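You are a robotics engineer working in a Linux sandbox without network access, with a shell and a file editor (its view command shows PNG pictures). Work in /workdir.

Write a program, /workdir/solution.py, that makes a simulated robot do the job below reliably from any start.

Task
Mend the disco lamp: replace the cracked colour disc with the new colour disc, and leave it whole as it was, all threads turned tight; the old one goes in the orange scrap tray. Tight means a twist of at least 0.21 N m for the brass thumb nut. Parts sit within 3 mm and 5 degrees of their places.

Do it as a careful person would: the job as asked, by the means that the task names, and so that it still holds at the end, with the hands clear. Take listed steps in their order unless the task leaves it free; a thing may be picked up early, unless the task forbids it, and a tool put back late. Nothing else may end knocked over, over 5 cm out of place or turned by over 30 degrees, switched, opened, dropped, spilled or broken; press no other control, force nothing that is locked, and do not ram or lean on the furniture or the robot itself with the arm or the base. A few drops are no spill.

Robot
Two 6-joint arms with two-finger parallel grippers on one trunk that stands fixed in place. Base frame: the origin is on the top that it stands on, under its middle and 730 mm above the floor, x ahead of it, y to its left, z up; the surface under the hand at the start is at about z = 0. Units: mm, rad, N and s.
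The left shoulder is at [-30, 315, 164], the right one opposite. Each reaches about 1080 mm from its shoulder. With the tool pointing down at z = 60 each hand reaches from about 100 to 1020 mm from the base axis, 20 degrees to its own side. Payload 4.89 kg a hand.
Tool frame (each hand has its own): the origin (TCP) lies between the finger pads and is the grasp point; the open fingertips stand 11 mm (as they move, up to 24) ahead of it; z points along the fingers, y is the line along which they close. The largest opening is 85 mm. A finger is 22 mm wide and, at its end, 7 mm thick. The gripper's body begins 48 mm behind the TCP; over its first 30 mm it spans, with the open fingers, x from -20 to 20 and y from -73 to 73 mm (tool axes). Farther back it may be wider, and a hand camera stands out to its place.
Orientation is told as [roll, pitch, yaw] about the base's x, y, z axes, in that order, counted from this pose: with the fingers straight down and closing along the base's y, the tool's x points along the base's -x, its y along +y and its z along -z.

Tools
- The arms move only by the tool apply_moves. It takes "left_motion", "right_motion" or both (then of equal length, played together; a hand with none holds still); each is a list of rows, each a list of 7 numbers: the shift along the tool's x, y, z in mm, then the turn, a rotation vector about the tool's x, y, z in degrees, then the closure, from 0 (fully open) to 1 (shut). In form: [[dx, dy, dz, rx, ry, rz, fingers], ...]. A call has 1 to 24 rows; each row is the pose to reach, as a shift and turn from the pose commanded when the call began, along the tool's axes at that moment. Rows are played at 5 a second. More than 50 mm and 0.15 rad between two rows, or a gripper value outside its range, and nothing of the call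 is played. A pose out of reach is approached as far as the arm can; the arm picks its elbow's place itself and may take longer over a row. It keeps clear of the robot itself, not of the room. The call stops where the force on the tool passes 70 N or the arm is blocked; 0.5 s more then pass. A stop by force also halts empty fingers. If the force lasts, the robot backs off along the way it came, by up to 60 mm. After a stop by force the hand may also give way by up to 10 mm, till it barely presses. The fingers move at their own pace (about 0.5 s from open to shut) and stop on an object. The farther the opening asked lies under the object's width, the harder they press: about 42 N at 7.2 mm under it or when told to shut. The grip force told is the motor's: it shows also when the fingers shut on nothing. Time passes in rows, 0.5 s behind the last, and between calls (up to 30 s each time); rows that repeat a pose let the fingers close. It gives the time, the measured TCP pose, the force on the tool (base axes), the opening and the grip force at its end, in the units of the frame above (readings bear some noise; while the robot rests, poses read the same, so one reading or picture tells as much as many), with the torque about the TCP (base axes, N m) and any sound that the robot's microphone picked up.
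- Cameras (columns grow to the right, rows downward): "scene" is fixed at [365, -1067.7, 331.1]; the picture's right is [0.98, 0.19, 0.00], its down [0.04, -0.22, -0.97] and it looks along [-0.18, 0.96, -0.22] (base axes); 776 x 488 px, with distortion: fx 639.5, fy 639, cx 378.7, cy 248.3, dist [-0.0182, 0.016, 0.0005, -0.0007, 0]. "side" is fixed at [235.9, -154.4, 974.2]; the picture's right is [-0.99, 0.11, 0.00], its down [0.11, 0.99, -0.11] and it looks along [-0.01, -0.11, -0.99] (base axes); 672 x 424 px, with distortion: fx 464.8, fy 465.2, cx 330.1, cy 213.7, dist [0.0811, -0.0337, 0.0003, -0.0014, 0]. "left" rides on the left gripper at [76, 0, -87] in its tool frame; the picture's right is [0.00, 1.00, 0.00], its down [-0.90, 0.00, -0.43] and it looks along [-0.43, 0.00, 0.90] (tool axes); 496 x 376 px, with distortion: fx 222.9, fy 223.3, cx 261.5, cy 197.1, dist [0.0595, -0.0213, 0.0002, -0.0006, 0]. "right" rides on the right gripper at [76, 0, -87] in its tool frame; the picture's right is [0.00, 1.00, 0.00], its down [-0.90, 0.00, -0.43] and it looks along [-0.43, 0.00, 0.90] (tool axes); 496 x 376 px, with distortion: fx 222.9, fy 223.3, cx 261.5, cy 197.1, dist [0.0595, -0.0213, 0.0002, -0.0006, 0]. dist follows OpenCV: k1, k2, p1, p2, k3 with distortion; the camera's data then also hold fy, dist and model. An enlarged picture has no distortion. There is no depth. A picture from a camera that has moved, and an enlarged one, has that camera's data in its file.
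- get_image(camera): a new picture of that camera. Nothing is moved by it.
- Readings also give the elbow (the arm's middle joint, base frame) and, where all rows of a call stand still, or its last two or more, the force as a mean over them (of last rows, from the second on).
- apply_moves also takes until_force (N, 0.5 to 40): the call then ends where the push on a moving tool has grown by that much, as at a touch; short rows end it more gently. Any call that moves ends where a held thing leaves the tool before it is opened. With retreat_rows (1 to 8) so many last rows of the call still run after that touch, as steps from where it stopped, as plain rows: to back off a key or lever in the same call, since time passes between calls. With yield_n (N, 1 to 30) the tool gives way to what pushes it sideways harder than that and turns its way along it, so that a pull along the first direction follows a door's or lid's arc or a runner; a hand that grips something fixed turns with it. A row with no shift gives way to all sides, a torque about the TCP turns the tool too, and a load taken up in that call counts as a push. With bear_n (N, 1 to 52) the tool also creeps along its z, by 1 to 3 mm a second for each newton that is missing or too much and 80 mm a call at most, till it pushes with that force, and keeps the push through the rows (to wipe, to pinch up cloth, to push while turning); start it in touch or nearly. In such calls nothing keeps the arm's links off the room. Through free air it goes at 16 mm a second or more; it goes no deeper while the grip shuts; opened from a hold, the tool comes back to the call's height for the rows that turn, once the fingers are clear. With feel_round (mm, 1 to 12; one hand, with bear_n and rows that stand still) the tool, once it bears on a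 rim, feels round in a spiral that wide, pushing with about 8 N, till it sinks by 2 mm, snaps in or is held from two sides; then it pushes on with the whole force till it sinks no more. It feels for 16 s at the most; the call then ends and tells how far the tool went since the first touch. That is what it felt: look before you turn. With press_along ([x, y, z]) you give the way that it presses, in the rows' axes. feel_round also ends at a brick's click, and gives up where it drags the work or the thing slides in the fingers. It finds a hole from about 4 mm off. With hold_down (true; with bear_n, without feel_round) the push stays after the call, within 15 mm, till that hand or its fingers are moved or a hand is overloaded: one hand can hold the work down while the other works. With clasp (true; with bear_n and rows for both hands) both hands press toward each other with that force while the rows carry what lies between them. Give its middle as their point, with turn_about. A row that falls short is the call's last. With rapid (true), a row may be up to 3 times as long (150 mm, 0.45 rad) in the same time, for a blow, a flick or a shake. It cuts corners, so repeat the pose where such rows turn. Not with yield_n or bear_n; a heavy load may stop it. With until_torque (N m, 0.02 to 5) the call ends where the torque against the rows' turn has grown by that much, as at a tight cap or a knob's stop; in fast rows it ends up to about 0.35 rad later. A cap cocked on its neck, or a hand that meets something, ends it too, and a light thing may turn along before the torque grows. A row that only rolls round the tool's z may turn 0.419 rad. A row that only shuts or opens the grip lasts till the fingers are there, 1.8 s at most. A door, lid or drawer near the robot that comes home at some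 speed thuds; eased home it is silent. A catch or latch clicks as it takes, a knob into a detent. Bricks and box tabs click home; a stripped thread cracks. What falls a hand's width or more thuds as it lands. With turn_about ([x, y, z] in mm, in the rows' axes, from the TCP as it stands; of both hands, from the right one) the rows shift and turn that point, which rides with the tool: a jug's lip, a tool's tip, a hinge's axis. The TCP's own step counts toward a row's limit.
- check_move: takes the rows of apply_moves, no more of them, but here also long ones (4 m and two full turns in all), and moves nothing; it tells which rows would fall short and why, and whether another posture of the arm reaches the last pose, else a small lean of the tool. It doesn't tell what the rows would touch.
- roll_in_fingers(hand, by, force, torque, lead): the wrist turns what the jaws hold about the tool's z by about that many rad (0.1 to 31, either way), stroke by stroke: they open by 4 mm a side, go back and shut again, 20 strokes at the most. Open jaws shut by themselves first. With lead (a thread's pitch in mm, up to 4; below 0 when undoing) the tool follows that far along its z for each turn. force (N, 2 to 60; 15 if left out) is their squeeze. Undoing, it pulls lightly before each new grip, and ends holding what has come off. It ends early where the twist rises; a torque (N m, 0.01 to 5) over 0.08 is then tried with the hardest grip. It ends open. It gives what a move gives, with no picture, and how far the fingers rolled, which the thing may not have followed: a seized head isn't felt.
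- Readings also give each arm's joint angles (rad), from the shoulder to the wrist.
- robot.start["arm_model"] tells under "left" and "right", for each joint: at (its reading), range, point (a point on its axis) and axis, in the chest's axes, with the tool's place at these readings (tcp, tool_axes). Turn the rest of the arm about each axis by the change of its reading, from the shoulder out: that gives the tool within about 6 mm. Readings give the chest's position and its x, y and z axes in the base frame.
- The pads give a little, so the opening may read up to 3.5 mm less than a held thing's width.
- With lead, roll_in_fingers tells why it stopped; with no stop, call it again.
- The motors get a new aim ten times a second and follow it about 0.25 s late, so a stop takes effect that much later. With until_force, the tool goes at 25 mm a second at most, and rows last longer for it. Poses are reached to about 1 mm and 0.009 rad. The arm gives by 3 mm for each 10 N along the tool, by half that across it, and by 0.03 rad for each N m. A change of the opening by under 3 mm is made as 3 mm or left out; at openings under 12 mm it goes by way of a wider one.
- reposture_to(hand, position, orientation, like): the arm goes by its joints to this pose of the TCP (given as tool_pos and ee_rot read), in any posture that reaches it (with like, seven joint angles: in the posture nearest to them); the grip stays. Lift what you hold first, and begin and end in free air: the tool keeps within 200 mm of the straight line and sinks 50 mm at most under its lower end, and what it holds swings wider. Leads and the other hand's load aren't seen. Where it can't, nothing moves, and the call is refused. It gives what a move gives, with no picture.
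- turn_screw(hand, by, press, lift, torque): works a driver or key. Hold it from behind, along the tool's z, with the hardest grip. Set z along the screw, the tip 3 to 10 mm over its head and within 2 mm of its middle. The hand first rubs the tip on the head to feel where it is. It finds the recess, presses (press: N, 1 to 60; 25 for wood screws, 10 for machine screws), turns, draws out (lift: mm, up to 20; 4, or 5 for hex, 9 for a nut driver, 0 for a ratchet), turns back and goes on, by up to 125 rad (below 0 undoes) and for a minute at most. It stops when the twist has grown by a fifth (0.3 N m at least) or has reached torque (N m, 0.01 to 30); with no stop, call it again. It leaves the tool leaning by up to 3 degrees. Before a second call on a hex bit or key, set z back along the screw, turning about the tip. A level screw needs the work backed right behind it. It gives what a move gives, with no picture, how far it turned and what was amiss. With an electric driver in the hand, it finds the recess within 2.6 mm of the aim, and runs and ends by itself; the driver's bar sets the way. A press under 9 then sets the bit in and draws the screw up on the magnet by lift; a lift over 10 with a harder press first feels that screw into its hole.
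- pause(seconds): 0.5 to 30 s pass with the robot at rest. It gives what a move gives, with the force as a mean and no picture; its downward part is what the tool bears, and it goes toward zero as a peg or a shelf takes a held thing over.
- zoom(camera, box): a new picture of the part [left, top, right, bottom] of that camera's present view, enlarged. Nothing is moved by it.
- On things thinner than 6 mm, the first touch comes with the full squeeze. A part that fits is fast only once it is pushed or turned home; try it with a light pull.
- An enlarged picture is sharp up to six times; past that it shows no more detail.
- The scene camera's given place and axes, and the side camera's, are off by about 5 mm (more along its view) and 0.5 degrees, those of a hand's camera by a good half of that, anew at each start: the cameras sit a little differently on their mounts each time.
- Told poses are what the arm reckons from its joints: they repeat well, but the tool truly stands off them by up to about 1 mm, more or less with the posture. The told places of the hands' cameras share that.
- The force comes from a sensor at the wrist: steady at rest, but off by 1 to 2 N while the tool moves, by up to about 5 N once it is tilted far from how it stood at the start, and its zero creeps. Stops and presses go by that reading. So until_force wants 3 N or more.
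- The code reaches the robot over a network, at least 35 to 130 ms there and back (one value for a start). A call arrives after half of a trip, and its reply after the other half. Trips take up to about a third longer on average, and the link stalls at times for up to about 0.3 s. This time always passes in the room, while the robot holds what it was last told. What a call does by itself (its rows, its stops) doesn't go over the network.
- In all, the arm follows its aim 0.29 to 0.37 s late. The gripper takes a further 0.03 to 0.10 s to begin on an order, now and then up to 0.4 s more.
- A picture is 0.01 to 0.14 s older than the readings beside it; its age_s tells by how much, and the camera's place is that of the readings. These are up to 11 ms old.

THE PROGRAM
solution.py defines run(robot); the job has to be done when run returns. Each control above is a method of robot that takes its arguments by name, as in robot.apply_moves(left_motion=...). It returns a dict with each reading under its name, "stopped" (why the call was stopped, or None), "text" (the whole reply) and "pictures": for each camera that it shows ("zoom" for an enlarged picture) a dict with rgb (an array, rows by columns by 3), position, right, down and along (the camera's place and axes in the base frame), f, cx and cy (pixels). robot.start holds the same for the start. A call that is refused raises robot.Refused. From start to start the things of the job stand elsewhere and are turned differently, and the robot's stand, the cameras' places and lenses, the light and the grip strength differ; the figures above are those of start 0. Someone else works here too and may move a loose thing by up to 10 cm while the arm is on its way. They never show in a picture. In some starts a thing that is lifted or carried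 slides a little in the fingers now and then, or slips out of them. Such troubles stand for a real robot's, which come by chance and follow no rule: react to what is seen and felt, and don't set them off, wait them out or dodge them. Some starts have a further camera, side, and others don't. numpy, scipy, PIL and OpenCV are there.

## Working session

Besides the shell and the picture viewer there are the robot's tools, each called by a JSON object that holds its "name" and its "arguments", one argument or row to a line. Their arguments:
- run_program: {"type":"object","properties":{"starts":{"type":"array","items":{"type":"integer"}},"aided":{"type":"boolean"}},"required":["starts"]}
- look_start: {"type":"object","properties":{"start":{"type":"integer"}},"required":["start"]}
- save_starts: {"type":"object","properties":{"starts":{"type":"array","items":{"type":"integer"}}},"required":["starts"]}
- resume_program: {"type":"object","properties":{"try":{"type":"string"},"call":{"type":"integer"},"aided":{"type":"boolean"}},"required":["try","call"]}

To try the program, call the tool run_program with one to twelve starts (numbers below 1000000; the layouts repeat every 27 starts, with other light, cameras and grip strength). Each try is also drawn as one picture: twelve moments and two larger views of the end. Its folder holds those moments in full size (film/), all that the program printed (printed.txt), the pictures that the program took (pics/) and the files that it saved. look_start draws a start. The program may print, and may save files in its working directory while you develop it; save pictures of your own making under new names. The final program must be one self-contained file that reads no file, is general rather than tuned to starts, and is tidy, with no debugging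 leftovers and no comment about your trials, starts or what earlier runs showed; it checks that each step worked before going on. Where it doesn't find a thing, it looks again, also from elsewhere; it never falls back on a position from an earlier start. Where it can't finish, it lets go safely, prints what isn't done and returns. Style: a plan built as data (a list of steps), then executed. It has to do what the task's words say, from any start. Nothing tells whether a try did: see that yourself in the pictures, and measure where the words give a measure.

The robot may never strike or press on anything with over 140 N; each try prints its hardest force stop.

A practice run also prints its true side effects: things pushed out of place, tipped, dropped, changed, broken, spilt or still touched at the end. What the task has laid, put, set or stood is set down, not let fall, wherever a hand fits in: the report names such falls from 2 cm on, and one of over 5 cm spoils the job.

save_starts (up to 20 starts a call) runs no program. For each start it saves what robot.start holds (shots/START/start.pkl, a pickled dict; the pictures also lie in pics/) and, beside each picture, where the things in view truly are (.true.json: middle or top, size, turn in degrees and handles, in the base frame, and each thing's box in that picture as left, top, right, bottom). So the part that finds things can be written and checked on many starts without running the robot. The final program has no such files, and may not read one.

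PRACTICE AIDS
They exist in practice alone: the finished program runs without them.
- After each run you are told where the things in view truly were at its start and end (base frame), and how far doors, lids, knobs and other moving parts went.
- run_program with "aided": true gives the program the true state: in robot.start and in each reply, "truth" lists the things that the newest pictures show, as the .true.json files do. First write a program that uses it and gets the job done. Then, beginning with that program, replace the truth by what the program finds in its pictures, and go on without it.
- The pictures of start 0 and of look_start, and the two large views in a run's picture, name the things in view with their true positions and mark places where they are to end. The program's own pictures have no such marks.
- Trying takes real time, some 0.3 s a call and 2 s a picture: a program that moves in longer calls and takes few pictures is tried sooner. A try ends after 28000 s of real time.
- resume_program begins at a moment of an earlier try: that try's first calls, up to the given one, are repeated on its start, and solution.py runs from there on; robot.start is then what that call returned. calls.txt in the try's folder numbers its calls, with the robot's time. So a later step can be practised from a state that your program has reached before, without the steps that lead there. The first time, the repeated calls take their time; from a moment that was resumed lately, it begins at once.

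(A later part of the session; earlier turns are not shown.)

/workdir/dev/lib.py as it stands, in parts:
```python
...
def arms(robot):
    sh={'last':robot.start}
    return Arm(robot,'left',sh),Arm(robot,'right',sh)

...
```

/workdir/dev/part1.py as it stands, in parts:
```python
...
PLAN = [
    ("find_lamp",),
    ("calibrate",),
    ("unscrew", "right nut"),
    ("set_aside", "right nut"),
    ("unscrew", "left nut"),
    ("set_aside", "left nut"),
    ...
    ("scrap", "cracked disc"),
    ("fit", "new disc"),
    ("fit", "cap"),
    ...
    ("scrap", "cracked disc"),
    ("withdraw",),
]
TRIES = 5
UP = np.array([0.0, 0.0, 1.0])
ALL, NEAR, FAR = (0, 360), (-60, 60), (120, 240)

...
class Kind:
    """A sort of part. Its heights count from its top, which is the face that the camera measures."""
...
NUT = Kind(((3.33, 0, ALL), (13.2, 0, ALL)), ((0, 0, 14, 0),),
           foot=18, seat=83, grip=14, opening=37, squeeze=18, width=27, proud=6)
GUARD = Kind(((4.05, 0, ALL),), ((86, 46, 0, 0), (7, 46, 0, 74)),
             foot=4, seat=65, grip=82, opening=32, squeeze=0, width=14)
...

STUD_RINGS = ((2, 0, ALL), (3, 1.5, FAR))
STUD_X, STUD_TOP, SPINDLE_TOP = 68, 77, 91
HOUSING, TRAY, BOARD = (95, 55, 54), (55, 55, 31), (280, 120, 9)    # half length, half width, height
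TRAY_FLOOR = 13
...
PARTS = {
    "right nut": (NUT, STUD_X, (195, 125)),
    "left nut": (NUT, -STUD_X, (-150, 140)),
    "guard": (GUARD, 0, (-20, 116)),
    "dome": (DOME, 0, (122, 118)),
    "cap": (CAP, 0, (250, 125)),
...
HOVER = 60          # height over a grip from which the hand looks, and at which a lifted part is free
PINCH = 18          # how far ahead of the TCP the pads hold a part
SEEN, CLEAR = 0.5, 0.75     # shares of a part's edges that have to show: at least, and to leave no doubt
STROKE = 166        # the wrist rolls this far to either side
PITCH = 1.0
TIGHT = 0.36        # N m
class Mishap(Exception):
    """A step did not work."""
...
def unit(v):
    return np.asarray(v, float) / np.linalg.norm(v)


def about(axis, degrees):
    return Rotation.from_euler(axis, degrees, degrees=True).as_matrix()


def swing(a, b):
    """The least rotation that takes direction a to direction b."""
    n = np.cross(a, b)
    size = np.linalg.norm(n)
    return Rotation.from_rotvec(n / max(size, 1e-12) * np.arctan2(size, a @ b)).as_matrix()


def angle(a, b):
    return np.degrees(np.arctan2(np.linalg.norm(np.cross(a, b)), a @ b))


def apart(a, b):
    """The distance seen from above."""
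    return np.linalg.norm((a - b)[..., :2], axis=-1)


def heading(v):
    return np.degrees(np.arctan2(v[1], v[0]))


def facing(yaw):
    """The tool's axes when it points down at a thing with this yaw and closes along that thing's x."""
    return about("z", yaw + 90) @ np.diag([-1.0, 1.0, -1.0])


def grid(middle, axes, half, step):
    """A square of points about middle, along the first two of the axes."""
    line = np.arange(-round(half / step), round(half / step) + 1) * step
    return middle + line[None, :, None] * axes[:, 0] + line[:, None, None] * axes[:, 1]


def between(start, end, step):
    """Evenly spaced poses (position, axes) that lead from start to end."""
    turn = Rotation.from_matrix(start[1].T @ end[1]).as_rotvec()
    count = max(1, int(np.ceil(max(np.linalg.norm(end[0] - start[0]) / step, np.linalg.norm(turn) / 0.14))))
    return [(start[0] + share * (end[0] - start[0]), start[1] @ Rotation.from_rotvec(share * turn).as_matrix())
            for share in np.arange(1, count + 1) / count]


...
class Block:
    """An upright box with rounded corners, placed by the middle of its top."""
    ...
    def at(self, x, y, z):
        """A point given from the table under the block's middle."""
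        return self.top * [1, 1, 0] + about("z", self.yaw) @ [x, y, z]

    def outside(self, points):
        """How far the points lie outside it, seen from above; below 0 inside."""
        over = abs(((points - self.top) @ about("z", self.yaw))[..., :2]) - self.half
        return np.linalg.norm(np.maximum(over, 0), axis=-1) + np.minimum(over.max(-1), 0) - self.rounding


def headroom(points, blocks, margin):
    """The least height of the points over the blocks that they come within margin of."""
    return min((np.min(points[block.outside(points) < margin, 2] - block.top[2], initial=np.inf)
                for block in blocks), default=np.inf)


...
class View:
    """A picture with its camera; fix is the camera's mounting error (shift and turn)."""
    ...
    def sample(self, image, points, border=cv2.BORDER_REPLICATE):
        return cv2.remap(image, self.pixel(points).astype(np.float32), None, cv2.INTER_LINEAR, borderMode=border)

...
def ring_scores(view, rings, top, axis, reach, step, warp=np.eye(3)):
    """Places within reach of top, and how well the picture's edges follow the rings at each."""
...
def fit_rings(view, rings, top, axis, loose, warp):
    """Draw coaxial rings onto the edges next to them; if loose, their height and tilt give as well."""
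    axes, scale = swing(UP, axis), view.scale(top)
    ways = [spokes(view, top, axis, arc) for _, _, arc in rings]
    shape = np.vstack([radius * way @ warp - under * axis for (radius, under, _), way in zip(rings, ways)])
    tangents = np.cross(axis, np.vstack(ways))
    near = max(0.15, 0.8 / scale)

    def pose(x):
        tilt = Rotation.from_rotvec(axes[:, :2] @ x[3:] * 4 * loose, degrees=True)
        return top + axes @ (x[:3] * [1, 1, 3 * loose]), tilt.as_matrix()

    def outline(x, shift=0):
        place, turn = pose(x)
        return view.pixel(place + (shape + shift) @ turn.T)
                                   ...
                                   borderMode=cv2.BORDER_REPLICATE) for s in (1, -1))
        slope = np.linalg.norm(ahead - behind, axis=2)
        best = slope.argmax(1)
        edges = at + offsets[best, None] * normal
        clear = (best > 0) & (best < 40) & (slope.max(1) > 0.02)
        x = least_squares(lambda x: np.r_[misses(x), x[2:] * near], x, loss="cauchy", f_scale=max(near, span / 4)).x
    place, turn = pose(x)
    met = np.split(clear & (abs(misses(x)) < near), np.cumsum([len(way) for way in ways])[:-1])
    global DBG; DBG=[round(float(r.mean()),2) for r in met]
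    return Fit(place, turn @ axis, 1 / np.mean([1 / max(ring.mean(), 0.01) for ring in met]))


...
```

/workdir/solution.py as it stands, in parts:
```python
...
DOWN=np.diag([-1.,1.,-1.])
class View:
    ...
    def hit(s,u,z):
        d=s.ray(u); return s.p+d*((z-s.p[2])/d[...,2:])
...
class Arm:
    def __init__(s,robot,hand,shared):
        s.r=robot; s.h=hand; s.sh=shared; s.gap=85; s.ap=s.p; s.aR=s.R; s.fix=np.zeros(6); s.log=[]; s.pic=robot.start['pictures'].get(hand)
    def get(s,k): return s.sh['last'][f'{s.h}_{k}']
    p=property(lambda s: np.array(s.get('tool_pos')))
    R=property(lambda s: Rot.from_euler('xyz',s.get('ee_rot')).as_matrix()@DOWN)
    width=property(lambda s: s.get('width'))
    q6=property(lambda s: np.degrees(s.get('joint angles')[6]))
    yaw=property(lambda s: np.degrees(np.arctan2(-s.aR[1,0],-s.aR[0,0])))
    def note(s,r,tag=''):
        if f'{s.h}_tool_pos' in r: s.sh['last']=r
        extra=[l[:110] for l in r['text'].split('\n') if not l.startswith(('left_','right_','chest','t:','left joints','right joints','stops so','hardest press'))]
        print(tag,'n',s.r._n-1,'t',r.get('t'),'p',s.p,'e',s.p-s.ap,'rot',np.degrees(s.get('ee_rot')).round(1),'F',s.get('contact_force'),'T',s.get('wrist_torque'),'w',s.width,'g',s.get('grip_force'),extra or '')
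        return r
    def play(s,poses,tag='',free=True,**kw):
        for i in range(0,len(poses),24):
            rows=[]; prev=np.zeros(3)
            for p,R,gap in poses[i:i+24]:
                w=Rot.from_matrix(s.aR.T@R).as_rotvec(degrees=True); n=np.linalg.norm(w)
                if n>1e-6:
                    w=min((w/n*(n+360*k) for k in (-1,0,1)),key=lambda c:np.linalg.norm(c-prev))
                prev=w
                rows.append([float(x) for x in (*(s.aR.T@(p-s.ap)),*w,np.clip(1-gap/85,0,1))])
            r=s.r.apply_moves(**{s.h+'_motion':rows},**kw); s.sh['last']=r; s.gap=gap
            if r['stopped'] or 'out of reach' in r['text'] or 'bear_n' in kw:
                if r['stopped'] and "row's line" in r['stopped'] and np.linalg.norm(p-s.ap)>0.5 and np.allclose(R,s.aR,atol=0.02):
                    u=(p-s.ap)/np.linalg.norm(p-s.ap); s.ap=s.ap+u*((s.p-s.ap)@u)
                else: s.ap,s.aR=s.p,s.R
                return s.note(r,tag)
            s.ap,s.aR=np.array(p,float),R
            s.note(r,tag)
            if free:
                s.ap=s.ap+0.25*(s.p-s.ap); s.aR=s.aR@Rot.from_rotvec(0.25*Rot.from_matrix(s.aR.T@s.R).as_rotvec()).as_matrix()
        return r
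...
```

```bash
cd /workdir && python3 - <<'E'
s=open('dev/part1.py').read()
s=s.replace("    global DBG; DBG=[round(float(r.mean()),2) for r in met]\n","")
s=s.replace("near = max(0.15, 0.8 / scale)","near = max(0.18, 0.8 / scale)")
s=s.replace("GUARD = Kind(((4.05, 0, ALL),)","GUARD = Kind(((4, 0, ALL),)").replace("STUD_RINGS = ((2, 0, ALL), (3, 1.5, FAR))","STUD_RINGS = ((2, 0, ALL),)")
s=s.replace("ALL, NEAR, FAR = (0, 360), (-60, 60), (120, 240)","DOWN = np.diag([-1.0, 1.0, -1.0])       # the tool's axes at roll, pitch and yaw 0\nALL, NEAR = (0, 360), (-60, 60)")
s=s.replace('about("z", yaw + 90) @ np.diag([-1.0, 1.0, -1.0])','about("z", yaw + 90) @ DOWN')
s=s.replace('''SEEN, CLEAR = 0.5, 0.75     # shares of a part's edges that have to show: at least, and to leave no doubt
''','''SEEN, KNOWN, CLEAR = 0.42, 0.62, 0.85   # shares of its edges that show a part: where expected, elsewhere, exactly
FULL = 85           # the largest opening
''').replace('''    ("withdraw",),''','''    ("inspect",),''')
s+='''

def measure(view, rings, top, axis, others, reach, warp=np.eye(3)):
    """Fit rings at the height and tilt expected, unless the picture speaks for those of another guess."""
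    kept = find_rings(view, rings, [(top, axis)], reach, warp)
    if kept.share >= CLEAR:
        return kept
    free = find_rings(view, rings, others, reach, warp)
    if kept.share >= free.share or (np.linalg.norm(free.top - kept.top) < 1.5 and angle(free.axis, kept.axis) < 2):
        return kept._replace(share=max(kept.share, free.share))
    return free
'''
open('dev/part1.py','w').write(s)
E
cat > dev/part2.py <<'E'


# Moving

class Arm:
    """One arm with its camera. A pose is (position, axes); aim is the pose commanded, from which rows count."""

    def __init__(self, robot, hand):
        self.robot, self.hand, self.reply = robot, hand, robot.start
        self.base = np.array(robot.start["arm_model"][hand]["point"][0])
        self.aim = self.first_pose = self.pose()
        self.first_picture = robot.start["pictures"][hand]
        self.fix = np.zeros(6)
        self.opening = FULL

    def read(self, name):
        return self.reply[f"{self.hand}_{name}"]

    def pose(self):
        return np.array(self.read("tool_pos")), about("xyz", np.degrees(self.read("ee_rot"))) @ DOWN

    def wrist(self):
        """The last joint's angle, counted like a roll about the tool's z."""
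        return np.degrees(self.read("joint angles")[-1]) * (1 if self.hand == "right" else -1)

    def twist(self):
        """The torque about the tool's z at rest, as a mean of a few readings."""
        readings = []
        for _ in range(3):
            self.reply = self.robot.pause(seconds=0.5)
            readings.append(self.read("wrist_torque")[2])
        return np.mean(readings)

    def look(self, point=None, half=0):
        """A picture from the hand: of all that it sees, or enlarged to reach half mm round a point."""
        if point is None:
            return View(self.robot.get_image(camera=self.hand)["pictures"][self.hand], self.fix)
        (position, axes), (first_position, first_axes) = self.pose(), self.first_pose
        point = first_position + first_axes @ axes.T @ (point - position)
        view = View(self.first_picture, self.fix)
        size = np.array(view.picture["rgb"].shape[1::-1]) - 1
        corner = size * min(half * view.scale(point) / size[1], 0.495)
        middle = np.clip(view.pixel(point), corner + 0.1, size - corner)
        box = np.r_[middle - corner, middle + corner].tolist()
        return View(self.robot.zoom(camera=self.hand, box=box)["pictures"]["zoom"], self.fix)

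    def rows(self, poses):
        position, axes = self.aim
        return [np.r_[axes.T @ (p - position), Rotation.from_matrix(axes.T @ a).as_rotvec(degrees=True)]
                for p, a in poses]

    def motion(self, rows):
        return {f"{self.hand}_motion": [[*map(float, row), float(1 - self.opening / FULL)] for row in rows]}

    def reaches(self, *poses):
        return "every row is in reach" in self.robot.check_move(**self.motion(self.rows(poses)))["text"]

    def play(self, rows, **limit):
        """Play rows; tell whether they ran to their end rather than to the limit given."""
        self.reply = self.robot.apply_moves(**self.motion(rows), **limit)
        (position, axes), stopped = self.aim, self.reply["stopped"]
        shift = axes @ rows[-1][:3]
        if not stopped and "out of reach" not in self.reply["text"]:
            self.aim = position + shift, axes @ Rotation.from_rotvec(rows[-1][3:], degrees=True).as_matrix()
            return True
        if stopped and "row's line" in stopped:
            self.aim = position + unit(shift) * ((self.pose()[0] - position) @ unit(shift)), axes
        else:
            self.aim = self.pose()
        if not stopped or "asked" not in stopped:
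            raise Mishap(stopped or "the place is out of reach")
        return False

    def go(self, *poses, step=48, **limit):
        path = [pose for start, end in zip((self.aim, *poses), poses) for pose in between(start, end, step)]
        return all(self.play(self.rows(path[i:i + 24]), **limit) for i in range(0, len(path), 24))

    def shift(self, by, **options):
        return self.go((self.aim[0] + by, self.aim[1]), **options)

    def settle(self):
        """In free air, draw the aim toward the pose read, so that the two cannot drift apart."""
        (position, axes), (read_position, read_axes) = self.aim, self.pose()
        turn = Rotation.from_matrix(axes.T @ read_axes).as_rotvec()
        self.aim = position + 0.35 * (read_position - position), axes @ Rotation.from_rotvec(0.35 * turn).as_matrix()

    def set_opening(self, opening):
        self.opening = min(opening, FULL)
        self.play([np.zeros(6)])

    def roll(self, degrees, opening=None, advance=0, rate=23.7, **limit):
        """Take an opening, then roll about the tool's z at rate degrees a row while advancing along it."""
        first = [] if opening in (None, self.opening) else [np.zeros(6)]
        self.opening = self.opening if opening is None else opening
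        calls = int(abs(degrees) // (22 * rate)) + 1
        count = int(abs(degrees) / calls // rate) + 1
        rows = [np.array([0, 0, advance, 0, 0, degrees]) * k / count / calls for k in range(1, count + 1)]
        return all(self.play(rows if call else first + rows, **limit) for call in range(calls))

    def roll_to(self, wrist, opening=None, **options):
        return self.roll(wrist - self.wrist(), opening, **options)

    def stand_by(self):
        """Go up and out of the way, in front of the arm's own base."""
        place = np.array([self.base[0] + 360, self.base[1] + 30 * np.sign(self.base[1]), 430])
        self.go((np.r_[self.aim[0][:2], place[2]], self.aim[1]), (place, DOWN))

    def outline(self):
        """Points on the underside of the fingers, knuckles, body and camera, in the tool's frame."""
        side = self.opening / 2
        slabs = ((-11, 11, side + 7, 24), (-15, 15, side + 24, -12), (-20, 20, side + 32, -48), (20, 100, 30, -65))
        return np.array([(x, y, z) for low, high, half, z in slabs
                         for x in np.linspace(low, high, 7) for y in np.linspace(-half, half, 15)])


# The job

@dataclass
class Part:
    name: str
    kind: Kind
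    x: float
    spot: tuple
    fitted: bool = False        # whether it is on its seat
    top: np.ndarray = None      # where it was last known to be
    axis: np.ndarray = None
    yaw: float = 0              # the guard's own; for a round part, that under which the hand left it

    def place(self, top, yaw, axis=UP):
        self.top, self.yaw, self.axis = top, yaw, axis

    def blocks(self):
        return [Block(self.top + height * UP, self.yaw, (length, width), rounding)
                for length, width, rounding, height in self.kind.bulk]


class Job:
    def __init__(self, robot):
        self.robot = robot
        self.arms = [Arm(robot, hand) for hand in ("left", "right")]
        self.parts = {name: Part(name, *data, fitted=name != "new disc") for name, data in PARTS.items()}
        self.nuts = [self.parts["right nut"], self.parts["left nut"]]
        self.arm = self.lamp = self.tray = self.board = None
        self.plan_points = self.clutter = None      # the board seen from above, and what is not bare of it
        self.held = self.hold = None                # the part in the hand; its top and axis in the tool's frame

    # Where things are

    def seat(self, part):
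        return self.lamp.at(part.x, 0, part.kind.seat)

    def place_lamp(self, middle, yaw):
        self.lamp = Block(np.r_[middle[:2], HOUSING[2]], yaw, HOUSING[:2])
        for part in self.parts.values():
            if part.fitted:
                part.place(self.seat(part) + (0 if part.top is None else part.top[2] - part.kind.seat) * UP, yaw)

    def blocks(self, but=None):
        """All that is known to stand on the board."""
        pins = ((STUD_X, STUD_TOP), (-STUD_X, STUD_TOP), (0, SPINDLE_TOP))
        blocks = [self.lamp] + [Block(self.lamp.at(x, 0, z), 0, (0, 0), 3) for x, z in pins]
        blocks += [block for part in self.parts.values() if part.top is not None and part is not self.held
                   and part is not but for block in part.blocks()]
        return blocks + [self.tray] if self.tray else blocks

    def survey(self, shift=0):
        """Look the whole board over from above: the lamp, the tray and the bare places."""
        self.travel(self.lamp.at(shift, 100, 330), facing(self.lamp.yaw))
        view = [self.arm.look()]
        lamp, contrast = find_block(view, "lamp", [HOUSING], self.lamp.top, 130, self.lamp.yaw + np.arange(-45, 46, 3))
        if contrast > 0.3 and (apart(lamp.top, self.lamp.top) > 8 or abs(lamp.yaw - self.lamp.yaw) > 4):
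            self.place_lamp(lamp.top, lamp.yaw)
        tray, contrast = find_block(view, "orange", [(*TRAY[:2], 22)], self.lamp.top, 380, np.arange(0, 90, 5), 3)
        if contrast > 0.25:
            self.tray = Block(tray.at(0, 0, TRAY[2]), tray.yaw, tray.half)
        if self.board is None:
            board, contrast = find_block(view, "wood", [BOARD], self.lamp.top, 150,
                                         self.lamp.yaw + np.arange(-30, 31, 1.5), 3)
            if contrast < 0.2:
                raise Mishap("the board is not seen")
            self.board = board
        self.plan_points = grid(self.board.top, about("z", self.lamp.yaw), 320, 2)
        flat = view[0].sample(view[0].tones, self.plan_points)
        edges = np.linalg.norm(cv2.morphologyEx(flat, cv2.MORPH_GRADIENT, np.ones((3, 3))), axis=2) > 0.3
        edges &= self.board.outside(self.plan_points) < -10
        self.clutter = cv2.dilate(edges.astype(np.float32), np.ones((7, 7)))

    def free_spot(self, part):
        """The place on the board nearest to a part's own spot that has room for it and the fingers."""
        points = self.plan_points
        taken = np.maximum(self.clutter, self.board.outside(points) > -3)
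        for block in self.blocks(but=part):
            taken = np.maximum(taken, np.clip(1 - block.outside(points) / 14, 0, 1))
        length, width, rounding, _ = part.kind.bulk[0]
        room = round(max(length + rounding, part.kind.opening / 2 + 10)) | 1, round(width + rounding + 2) | 1
        cost = 3000 * cv2.blur(taken, room) + apart(points, self.lamp.at(*part.spot, 0))
        return points.reshape(-1, 3)[cost.argmin()]

    def find_pair(self, models, along):
        """Find two round things (rings, top) that lie as far apart as the studs: their middle, yaw and the camera."""
        tops = []
        for rings, top in models:
            view = self.arm.look(top, rings[-1][0] + 14)
            fit = find_rings(view, rings, [(top, along)], 9)
            if fit.share < SEEN:
                return None
            tops.append(fit.top)
        return np.mean(tops, axis=0), tops[0] - tops[1], view.place

    def measure_lamp(self, height=150):
        """Fix the lamp's place by its studs, or by the nuts on them, looking past whatever the hand holds."""
        models = [(NUT.rings, nut.top) if nut.fitted else (STUD_RINGS, self.lamp.at(nut.x, 0, STUD_TOP))
                  for nut in self.nuts]
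        for x, y, z in ((0, 90, height), (20, 70, height + 30), (-20, 110, height + 50)):
            self.travel(self.lamp.at(x, y, z), self.pose_for(self.lamp.top)[1] if self.held else facing(self.lamp.yaw))
            pair = self.find_pair(models, UP)
            if pair and abs(np.linalg.norm(pair[1][:2]) - 2 * STUD_X) < 1:
                return self.place_lamp(pair[0], heading(pair[1]))
        raise Mishap("the studs are not seen")

    def sight(self, part, least=SEEN):
        """Look for a part where it should be, and note where it is."""
        kind = part.kind
        if kind is GUARD:
            plate, contrast = find_block([self.arm.look()], "purple", [(*kind.bulk[0][:2], part.top[2])], part.top, 12,
                                         part.yaw + np.arange(-8, 9), 1)
            if contrast < 0.3 or (part.fitted and apart(plate.top, part.top) > 6):
                return False
            if not part.fitted:
                part.place(plate.top, plate.yaw)
            return True
        view = self.arm.look(part.top - 0.3 * kind.foot * UP, kind.bulk[0][2] + 15)
        axes = [UP] + [about("yz", [tilt, turn]) @ UP for tilt, count in ((5, 6), (10, 12))
                       for turn in np.arange(count) * 360 / count]
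        others = [(part.top + rise * UP, axis) for rise in (-9, -4, 0, 4, 9) for axis in axes]
        fit = measure(view, kind.rings, part.top, part.axis, others, 11)
        if fit.share < least:
            return False
        part.place(fit.top, part.yaw, fit.axis)
        part.fitted = apart(fit.top, self.seat(part)) < 4
        return True

    def approach(self, part, least):
        """Hover over a part, looking until it is seen right under the hand."""
        for _ in range(3):
            top, axis = part.top, part.axis
            grasp = self.grasp(part)
            if grasp is None:
                return False
            self.travel(grasp[0] + HOVER * axis, grasp[1])
            if not self.sight(part, least):
                return False
            if apart(top, part.top) < 5 and angle(axis, part.axis) < 4:
                return True
        return False

    def candidates(self, part, middle, reach):
        """The likeliest places (top, yaw) of a part that is not where it was, best first."""
        kind, view = part.kind, self.arm.look(middle, reach)
        if kind is GUARD:
            plate, contrast = find_block([view], "purple", [(*kind.bulk[0][:2], BOARD[2] + kind.foot)], middle, reach,
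                                         self.lamp.yaw + np.arange(-90, 90, 3))
            return [(plate.top, plate.yaw)] if contrast > 0.25 else []
        guard = self.parts["guard"]
        found = []
        for level, on_lamp in ((BOARD[2], False), (GUARD.seat if guard.fitted else HOUSING[2], True)):
            places, score = ring_scores(view, kind.rings, np.r_[middle[:2], level + kind.foot], UP, reach, reach / 170)
            score[(self.board.outside(places) > 50) | ((self.lamp.outside(places) < 0) != on_lamp)] = 0
            for other in self.parts.values():
                if other is not part and other is not guard and other.top is not None:
                    score[other.blocks()[0].outside(places) < 0] = 0
            for _ in range(3):
                found.append((score.max(), places[score.argmax()]))
                score[apart(places, found[-1][1]) < 20] = 0
        return [(top, self.lamp.yaw) for score, top in sorted(found, key=lambda hit: -hit[0])[:3] if score > 0]

    def find(self, part):
        """End hovering over a part, open. If it is not where it was, search the board from several sides."""
        self.arm.opening = part.kind.opening
        if part.top is not None and self.approach(part, SEEN):
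            return
        last, was_fitted = part.top, part.fitted
        for shift in (0, -150, 150):
            self.survey(shift)
            near = last is not None and shift == 0
            places = self.candidates(part, *((last, 150) if near else (self.board.top, 320)))
            if near and (was_fitted or apart(last, self.seat(part)) < 30):
                places.insert(0, (self.seat(part) + (not was_fitted) * part.kind.proud * UP, self.lamp.yaw))
            for top, yaw in places:
                part.place(top, yaw)
                part.fitted = apart(top, self.seat(part)) < 4
                if self.approach(part, SEEN if part.fitted else KNOWN):
                    return
            part.top, part.axis, part.fitted = last, UP, was_fitted
        raise Mishap(f"the {part.name} is not found")

    # Carrying

    def holding(self):
        return abs(self.arm.read("width") - self.held.kind.width) < 3.5

    def move(self, *poses, **options):
        done = self.arm.go(*poses, **options)
        if self.held and not self.holding():
            raise Mishap(f"the {self.held.name} has left the fingers")
        return done

    def travel(self, position, axes):
        """Go to a pose by a level way that takes the hand and its load over everything."""
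        outline = self.arm.outline()
        if self.held:
            (top, axis), (length, width, rounding, _) = self.hold, self.held.kind.bulk[0]
            spread = grid(np.zeros(3), np.diag([width + rounding, length + rounding, 0]), 1, 0.2).reshape(-1, 3)
            outline = np.vstack([outline, top - self.held.kind.foot * axis + spread @ swing(-UP, axis).T])
        start, end = (self.arm.aim[0] * [1, 1, 0], self.arm.aim[1]), (position * [1, 1, 0], axes)
        points = np.vstack([p + outline @ a.T for p, a in [start, *between(start, end, 10)]])
        room = min(headroom(points, self.blocks(), 12), points[:, 2].min() - TRAY[2])
        height = max(self.arm.aim[0][2], position[2], 12 - room)
        up, over = ((p + height * UP, a) for p, a in (start, end))
        self.move(up, up, over, over, (position, axes))
        self.arm.settle()

    def grasp(self, part):
        """The pose for taking a part: clear of its neighbours, in reach, and leaning as little as may be."""
        blocks = [block for block in self.blocks(but=part) if block.outside(part.top) > 0]
        for lean in (0, 10, 20, 28, -15):
            for turn in (0,) if part.kind is GUARD else (0, 30, -30, 60, -60, 90, -90):
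                axes = swing(UP, part.axis) @ facing(part.yaw + turn) @ about("y", lean)
                rise = part.kind.grip - PINCH + 9 * np.sin(np.radians(abs(lean)))
                position = part.top + rise * part.axis - PINCH * axes[:, 2]
                if (headroom(position + self.arm.outline() @ axes.T, blocks, 3) > 2
                        and self.arm.reaches((position + HOVER * part.axis, axes), (position - 8 * UP, axes))):
                    return position, axes
        return None

    def reach_for(self, part, wrist=None):
        """Find a part and bring the open fingers down round it, if asked with the wrist rolled to an angle."""
        self.find(part)
        grasp = self.grasp(part)
        if grasp is None:
            raise Mishap(f"there is no room to take the {part.name}")
        self.move((grasp[0] + HOVER * part.axis, grasp[1]))
        if wrist is not None:
            self.arm.roll_to(wrist)
        if not self.move((grasp[0], self.arm.aim[1]), step=5, until_force=6):
            raise Mishap(f"the fingers met something on the way to the {part.name}")

    def close_on(self, part):
        self.arm.set_opening(part.kind.squeeze)
        if abs(self.arm.read("width") - part.kind.width) > 3:
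            raise Mishap(f"the fingers missed the {part.name}")

    def lift(self, part):
        """Draw the gripped part straight up until it is free."""
        position, axes = self.arm.pose()
        self.held, self.hold = part, (axes.T @ (part.top - position), axes.T @ part.axis)
        fitted, part.fitted = part.fitted, False
        if not self.move((self.arm.aim[0] + HOVER * UP, self.arm.aim[1]), step=5, until_force=18):
            self.move((position, axes), step=5, until_force=5)
            self.held, part.fitted = None, fitted
            raise Mishap(f"the {part.name} is stuck")

    def take(self, part):
        if self.held is part:
            return
        self.reach_for(part)
        if part.kind is NUT and part.fitted:
            return self.unscrew(part)
        self.close_on(part)
        self.lift(part)

    def check_hold(self):
        """See how the part sits in the fingers now; tell whether it could be seen."""
        kind, (position, axes) = self.held.kind, self.arm.pose()
        top, axis = position + axes @ self.hold[0], axes @ self.hold[1]
        if kind is GUARD:
            pair = self.find_pair([(kind.rings, top + side * STUD_X * axes[:, 1]) for side in (1, -1)], axis)
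            if not pair:
                return False
            middle, span, camera = pair
            top = camera + (middle - camera) * 2 * STUD_X / np.linalg.norm(span)
        else:
            view = self.arm.look(top - 0.3 * kind.foot * axis, kind.bulk[0][2] + 14)
            others = [(top + rise * axis, Rotation.from_rotvec(tilt * axes[:, 1], degrees=True).apply(axis))
                      for rise in (-8, -4, 0, 4) for tilt in range(-16, 17, 4)]
            warp = np.eye(3) - kind.oval * np.outer(axes[:, 1], axes[:, 1])
            top, axis, share = measure(view, kind.rings, top, axis, others, 9, warp)
            if share < SEEN:
                return False
        self.hold = axes.T @ (top - position), axes.T @ axis
        return True

    def pose_for(self, top):
        """The pose that holds the carried part level, with its top at a point."""
        axes = facing(self.lamp.yaw)
        axes = swing(axes @ self.hold[1], UP) @ axes
        return top - axes @ self.hold[0], axes

    def bring(self, top):
        """Hold the carried part level at a point; tell whether it was seen in the fingers there."""
        self.travel(*self.pose_for(top))
        seen = self.check_hold()
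        self.move(self.pose_for(top))
        return seen

    def lower(self, top, *forces):
        """Lower the carried part till it bears; tell whether it got down to the point for its top."""
        position, axes = self.pose_for(top)
        for force in forces:
            if self.move((position - 11 * UP, axes), step=3, until_force=force):
                raise Mishap(f"nothing bears the {self.held.name}")
            if self.arm.pose()[0][2] < position[2] + 4.5:
                return True
        return False

    def release(self, top):
        """Let the part go where it bears, rise, and see that it stands."""
        part, self.held = self.held, None
        part.place(top, self.lamp.yaw)
        part.fitted = apart(top, self.seat(part)) < 4
        self.arm.set_opening(self.arm.read("width") + 4)
        self.arm.set_opening(part.kind.opening)
        self.arm.shift(HOVER * UP, step=20)
        if not self.sight(part):
            raise Mishap(f"the {part.name} is not where it was left")

    def put_down(self, foot):
        top = foot + self.held.kind.foot * UP
        self.bring(top + 35 * UP)
        if not self.lower(top, 3, 5):
            self.clutter[apart(self.plan_points, foot) < 30] = 1
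            raise Mishap("something lies in the way")
        self.release(top)

    def press(self, force):
        """Push down in small steps up to a force, and ease off."""
        start, rest = self.arm.aim, self.arm.read("contact_force")[2]
        for _ in range(14):
            self.arm.shift(-1.5 * UP)
            if self.arm.read("contact_force")[2] - rest > force:
                return self.move(start)
        raise Mishap(f"the {self.held.name} does not bear")

    def turn_tight(self):
        """Turn a nut that has come down in small steps with the hardest grip; tell whether it got tight."""
        self.arm.roll_to(min(self.arm.wrist(), STROKE - 80), NUT.opening)
        rest = self.arm.twist()
        self.arm.set_opening(NUT.squeeze - 3)
        for _ in range(20):
            self.arm.roll(4)
            if abs(self.arm.read("wrist_torque")[2] - rest) > TIGHT - 0.04 and abs(self.arm.twist() - rest) > TIGHT:
                return True
        return False

    # The steps of the plan

    def find_lamp(self):
        """Find the lamp by its guard, give it to the nearer arm and send the other one away."""
        plate = (*GUARD.bulk[0][:2], GUARD.seat)
        pictures = [p for name, p in self.robot.start["pictures"].items() if name not in ("left", "right")]
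        if self.arm:
            for arm in self.arms:
                arm.stand_by()
            pictures = [self.robot.get_image(camera=name)["pictures"][name] for name in self.robot.start["pictures"]]
        self.arm = self.arm or self.arms[0]
        guard, contrast = find_block([View(p) for p in pictures], "purple", [plate, (7, 46, 135)],
                                     np.array([450, 0, 0]), 600, np.arange(-180, 0, 10), 5)
        if contrast < 0.2:
            raise Mishap("the lamp is not seen")
        self.arm, other = sorted(self.arms, key=lambda arm: apart(arm.base, guard.top))
        other.stand_by()
        self.place_lamp(guard.top, -90)
        self.arm.shift(max(380 - self.arm.aim[0][2], 0) * UP)
        for _ in range(2):
            self.travel(self.lamp.at(0, 20, 330), facing(self.lamp.yaw))
            guard, contrast = find_block([self.arm.look()], "purple", [plate], self.lamp.top, 200, np.arange(-180, 0, 3))
            if contrast < 0.3:
                raise Mishap("the lamp is not seen from above")
            self.place_lamp(guard.top, guard.yaw)

    def calibrate(self):
        """Work out how the camera sits on the hand from three views of the nuts."""
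        sightings = []
        for height, turn in ((250, 0), (180, 80), (180, -80)):
            self.travel(self.lamp.at(0, 0, height), facing(self.lamp.yaw + turn))
            for index, nut in enumerate(self.nuts):
                view = self.arm.look(nut.top, 32)
                fit = find_rings(view, NUT.rings, [(nut.top + rise * UP, UP) for rise in (-3, 3)], 16)
                if fit.share < SEEN:
                    raise Mishap(f"the {nut.name} is not seen")
                sightings.append((index, view.picture, view.pixel(fit.top), view.scale(fit.top)))

        def misses(x):
            tops = np.c_[x[6:].reshape(2, 2), [NUT.seat] * 2]
            seen = [(View(picture, x[:6]).pixel(tops[index]) - pixel) / scale
                    for index, picture, pixel, scale in sightings]
            return np.r_[np.ravel(seen), x[:3] * 0.03, x[3:6] * 20, apart(*tops) - 2 * STUD_X]

        result = least_squares(misses, np.r_[self.arm.fix, self.nuts[0].top[:2], self.nuts[1].top[:2]])
        if abs(result.fun).max() > 1:
            raise Mishap("the views of the nuts disagree")
        self.arm.fix, ends = result.x[:6], result.x[6:].reshape(2, 2)
        self.place_lamp(ends.mean(0), heading(ends[0] - ends[1]))
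        self.survey()

    def unscrew(self, nut):
        """Undo a nut stroke by stroke until a light pull draws it off, and end holding it."""
        arm, loose_top = self.arm, NUT.seat + NUT.proud
        self.reach_for(nut, STROKE)
        self.close_on(nut)
        arm.roll(-16, rate=2)
        for stroke in range(16):
            climb = np.clip(loose_top + NUT.grip - arm.aim[0][2], 0, PITCH * 2 * STROKE / 360)
            arm.roll_to(-STROKE, NUT.width - 5, advance=-climb)
            start = arm.aim
            if stroke * 2 * STROKE / 360 > NUT.proud / PITCH:
                self.close_on(nut)
                if arm.shift(5 * UP, step=1, until_force=4):
                    break
                arm.go(start)
            arm.roll_to(STROKE, NUT.opening - 2)
        else:
            raise Mishap(f"the {nut.name} does not come off")
        nut.top = np.r_[nut.top[:2], (loose_top if nut.fitted else nut.top[2]) + 5]
        self.lift(nut)
        arm.roll_to(0)

    def set_aside(self, part):
        if not self.held:
            self.survey()
        self.take(part)
        self.put_down(self.free_spot(part))

    def scrap(self, part):
        """Lay a part in the tray, unless it lies there, and see that it does."""
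        for shift in (0, 150, -150):
            self.survey(shift)
            if self.tray:
                break
        else:
            raise Mishap("the tray is not seen")
        if self.tray.outside(part.top) > -20:
            self.take(part)
            self.put_down(self.tray.at(0, 0, TRAY_FLOOR))
            self.survey()
        self.find(part)
        if self.tray.outside(part.top) > -20:
            raise Mishap(f"the {part.name} is not in the tray")

    def fit(self, part):
        """Put a part on its seat, and see that it sits there."""
        kind = part.kind
        self.take(part)
        for _ in range(3):
            self.measure_lamp(max(150, kind.seat + kind.grip + HOVER))
            top = self.seat(part) + kind.proud * UP
            if not self.bring(top + HOVER * UP):
                raise Mishap(f"the {part.name} is not seen in the fingers")
            if self.lower(top, 4, 8):
                break
            self.move(self.pose_for(top + HOVER * UP), step=10)
        else:
            raise Mishap(f"the {part.name} does not go on")
        if kind.press:
            self.press(kind.press)
        self.release(top)
        if np.linalg.norm(part.top - top) > 2.2 or angle(part.axis, UP) > 3:
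            raise Mishap(f"the {part.name} does not sit right")

    def tighten(self, nut):
        """Screw a nut down stroke by stroke, slowly near its seat, and turn it tight."""
        arm = self.arm
        if not nut.fitted:
            self.fit(nut)
        self.reach_for(nut, -STROKE)
        if not nut.fitted:
            raise Mishap(f"the {nut.name} is off its stud")
        for _ in range(14):
            left = arm.aim[0][2] - NUT.grip - NUT.seat
            fast = left > 1.8 * PITCH
            if not arm.roll_to(STROKE, NUT.width - 5, advance=np.clip(left, 0, PITCH * 2 * STROKE / 360),
                               rate=23.7 if fast else 8, until_torque=0.15 if fast else 0.07) and self.turn_tight():
                break
            arm.roll_to(-STROKE, NUT.opening - 2)
        else:
            raise Mishap(f"the {nut.name} does not get tight")
        arm.set_opening(NUT.opening)
        arm.shift(HOVER * UP, step=20)
        arm.roll_to(0)
        nut.place(self.seat(nut), self.lamp.yaw)
        if not self.approach(nut, SEEN) or np.linalg.norm(nut.top - self.seat(nut)) > 2.2:
            self.fit(nut)
            raise Mishap(f"the {nut.name} got tight before it was down")

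    def inspect(self):
        """See that the lamp stands with both nuts on, and take the hand clear."""
        self.measure_lamp()
        self.survey()

    # Mishaps

    def let_go(self):
        """Empty the hand, setting down what it still holds, and rise."""
        if self.held and self.holding():
            self.put_down(self.free_spot(self.held))
            return
        if self.held:
            position, axes = self.arm.pose()
            self.held.place(np.r_[(position + axes @ self.hold[0])[:2], BOARD[2] + self.held.kind.foot], self.lamp.yaw)
            self.held = None
        self.arm.set_opening(max(self.arm.opening, self.arm.read("width") + 10))
        self.arm.shift(np.clip(250 - self.arm.aim[0][2], 0, HOVER) * UP, step=20)
        self.arm.roll_to(0)

    def perform(self, action, *names):
        """Do one step of the plan; after a mishap, let go, look again and start the step anew."""
        for attempt in range(TRIES):
            try:
                if attempt and self.board:
                    self.let_go()
                    self.survey()
                getattr(self, action)(*(self.parts[name] for name in names))
                return True
            except (Mishap, self.robot.Refused) as mishap:
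                print(f"{action} {' '.join(names)}: {mishap}")
        return False


def run(robot):
    job = Job(robot)
    for index, step in enumerate(PLAN):
        if not job.perform(*step):
            if job.board:
                job.perform("let_go")
            print("Not done:", "; ".join(" ".join(step).replace("_", " ") for step in PLAN[index:]))
            return
    print("The lamp is mended.")
E
cat > dev/hook.py <<'E'


# ---- development hook ----
import pickle as _pk, time as _tm, traceback as _tb
np.set_printoptions(precision=2, suppress=True, linewidth=200)
_LOG = []; _S = dict(n=0, job=None, t=0, truth=None)
class _Proxy:
    def __init__(s, r): s.__dict__.update(_r=r, start=r.start, Refused=r.Refused)
    def __getattr__(s, k):
        def f(**kw):
            _S['n'] += 1
            r = getattr(s._r, k)(**kw); j = _S['job']
            if r.get('truth'): _S['truth'] = r['truth']
            who = '/'.join([x.name for x in _tb.extract_stack()[:-1] if hasattr(Job, x.name) and x.name not in ('perform', 'move')][-3:])
            if k == 'apply_moves':
                h = 'left' if 'left_motion' in kw else 'right'; _S['t'] = r['t']
                ex = [l[:70] for l in r['text'].split('\n') if l.startswith(('stopped', 'heard')) or 'out of reach' in l]
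                print(_S['n'], f"{r['t']:.0f}s", who, np.array(r[h + '_tool_pos']), np.degrees(r[h + '_ee_rot']).round(0), 'F', np.array(r[h + '_contact_force']), 'T', r[h + '_wrist_torque'][2], 'w', r[h + '_width'], *ex)
            elif k in ('zoom', 'get_image'):
                a = j.arm if j else None
                _LOG.append(dict(tag=who, n=_S['n'], pic=list(r['pictures'].values())[0], truth=r.get('truth'), p=a and a.pose()[0], R=a and a.pose()[1], fix=a and a.fix.copy()))
            elif k == 'check_move' and 'every row' not in r['text']: print(_S['n'], 'check', r['text'][:150])
            return r
        return f
def _true(p):
    ts = [t for t in _S['truth'] or [] if 'centre' in t and not any(w in t['name'] for w in ('board', 'leaflet', 'housing'))]
    if not ts: return ''
    t = min(ts, key=lambda t: np.linalg.norm(np.r_[t['centre'][:2], t['foot_top_z'][1]] - p))
    return f"[true {t['name']} {t['centre'][:2]} z{t['foot_top_z']} tilt {t['tilt']}]"
_fr = find_rings
def find_rings(view, rings, guesses, *a, **k):
    f = _fr(view, rings, guesses, *a, **k)
    print('    ', _S['n'], f'rings{rings[0][0]}x{len(guesses)}', f.top, 'd', f.top - guesses[len(guesses) // 2][0], 'ax', np.degrees(f.axis[:2]).round(1), f'q{f.share:.2f}', _true(f.top) if len(guesses) == 1 else '')
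    return f
_fb = find_block
def find_block(views, colour, *a, **k):
    b, c = _fb(views, colour, *a, **k); print('    ', _S['n'], 'block', colour, b.top, round(float(b.yaw), 1), f'c{c:.2f}'); return b, c
_pf = Job.perform
def _perform(s, *step):
    _S['job'] = s; print('==', *step, 'call', _S['n'], 'fix', s.arm and s.arm.fix * [1, 1, 1, 57, 57, 57], 'lamp', s.lamp and (s.lamp.top[:2], round(float(s.lamp.yaw), 2)))
    return _pf(s, *step)
Job.perform = _perform
_run = run
def run(robot):
    try: _run(_Proxy(robot))
    finally: _pk.dump(_LOG, open('log.pkl', 'wb'))
E
cat > build.sh <<'E'
#!/bin/bash
# build.sh [dev]
cd /workdir; cat dev/part1.py dev/part2.py > dev/sol.py
if [ "$1" = dev ]; then cat dev/sol.py dev/hook.py $2 > solution.py; else cp dev/sol.py solution.py; fi
python3 -c "import ast,sys; ast.parse(open('solution.py').read())" && wc -l solution.py
E
chmod +x build.sh; ./build.sh dev; python3 -m pyflakes dev/sol.py 2>&1 | head; awk 'length>120' dev/sol.py
```

```text
1008 solution.py
python3.13: No module named pyflakes
            guard, contrast = find_block([self.arm.look()], "purple", [plate], self.lamp.top, 200, np.arange(-180, 0, 3))
```

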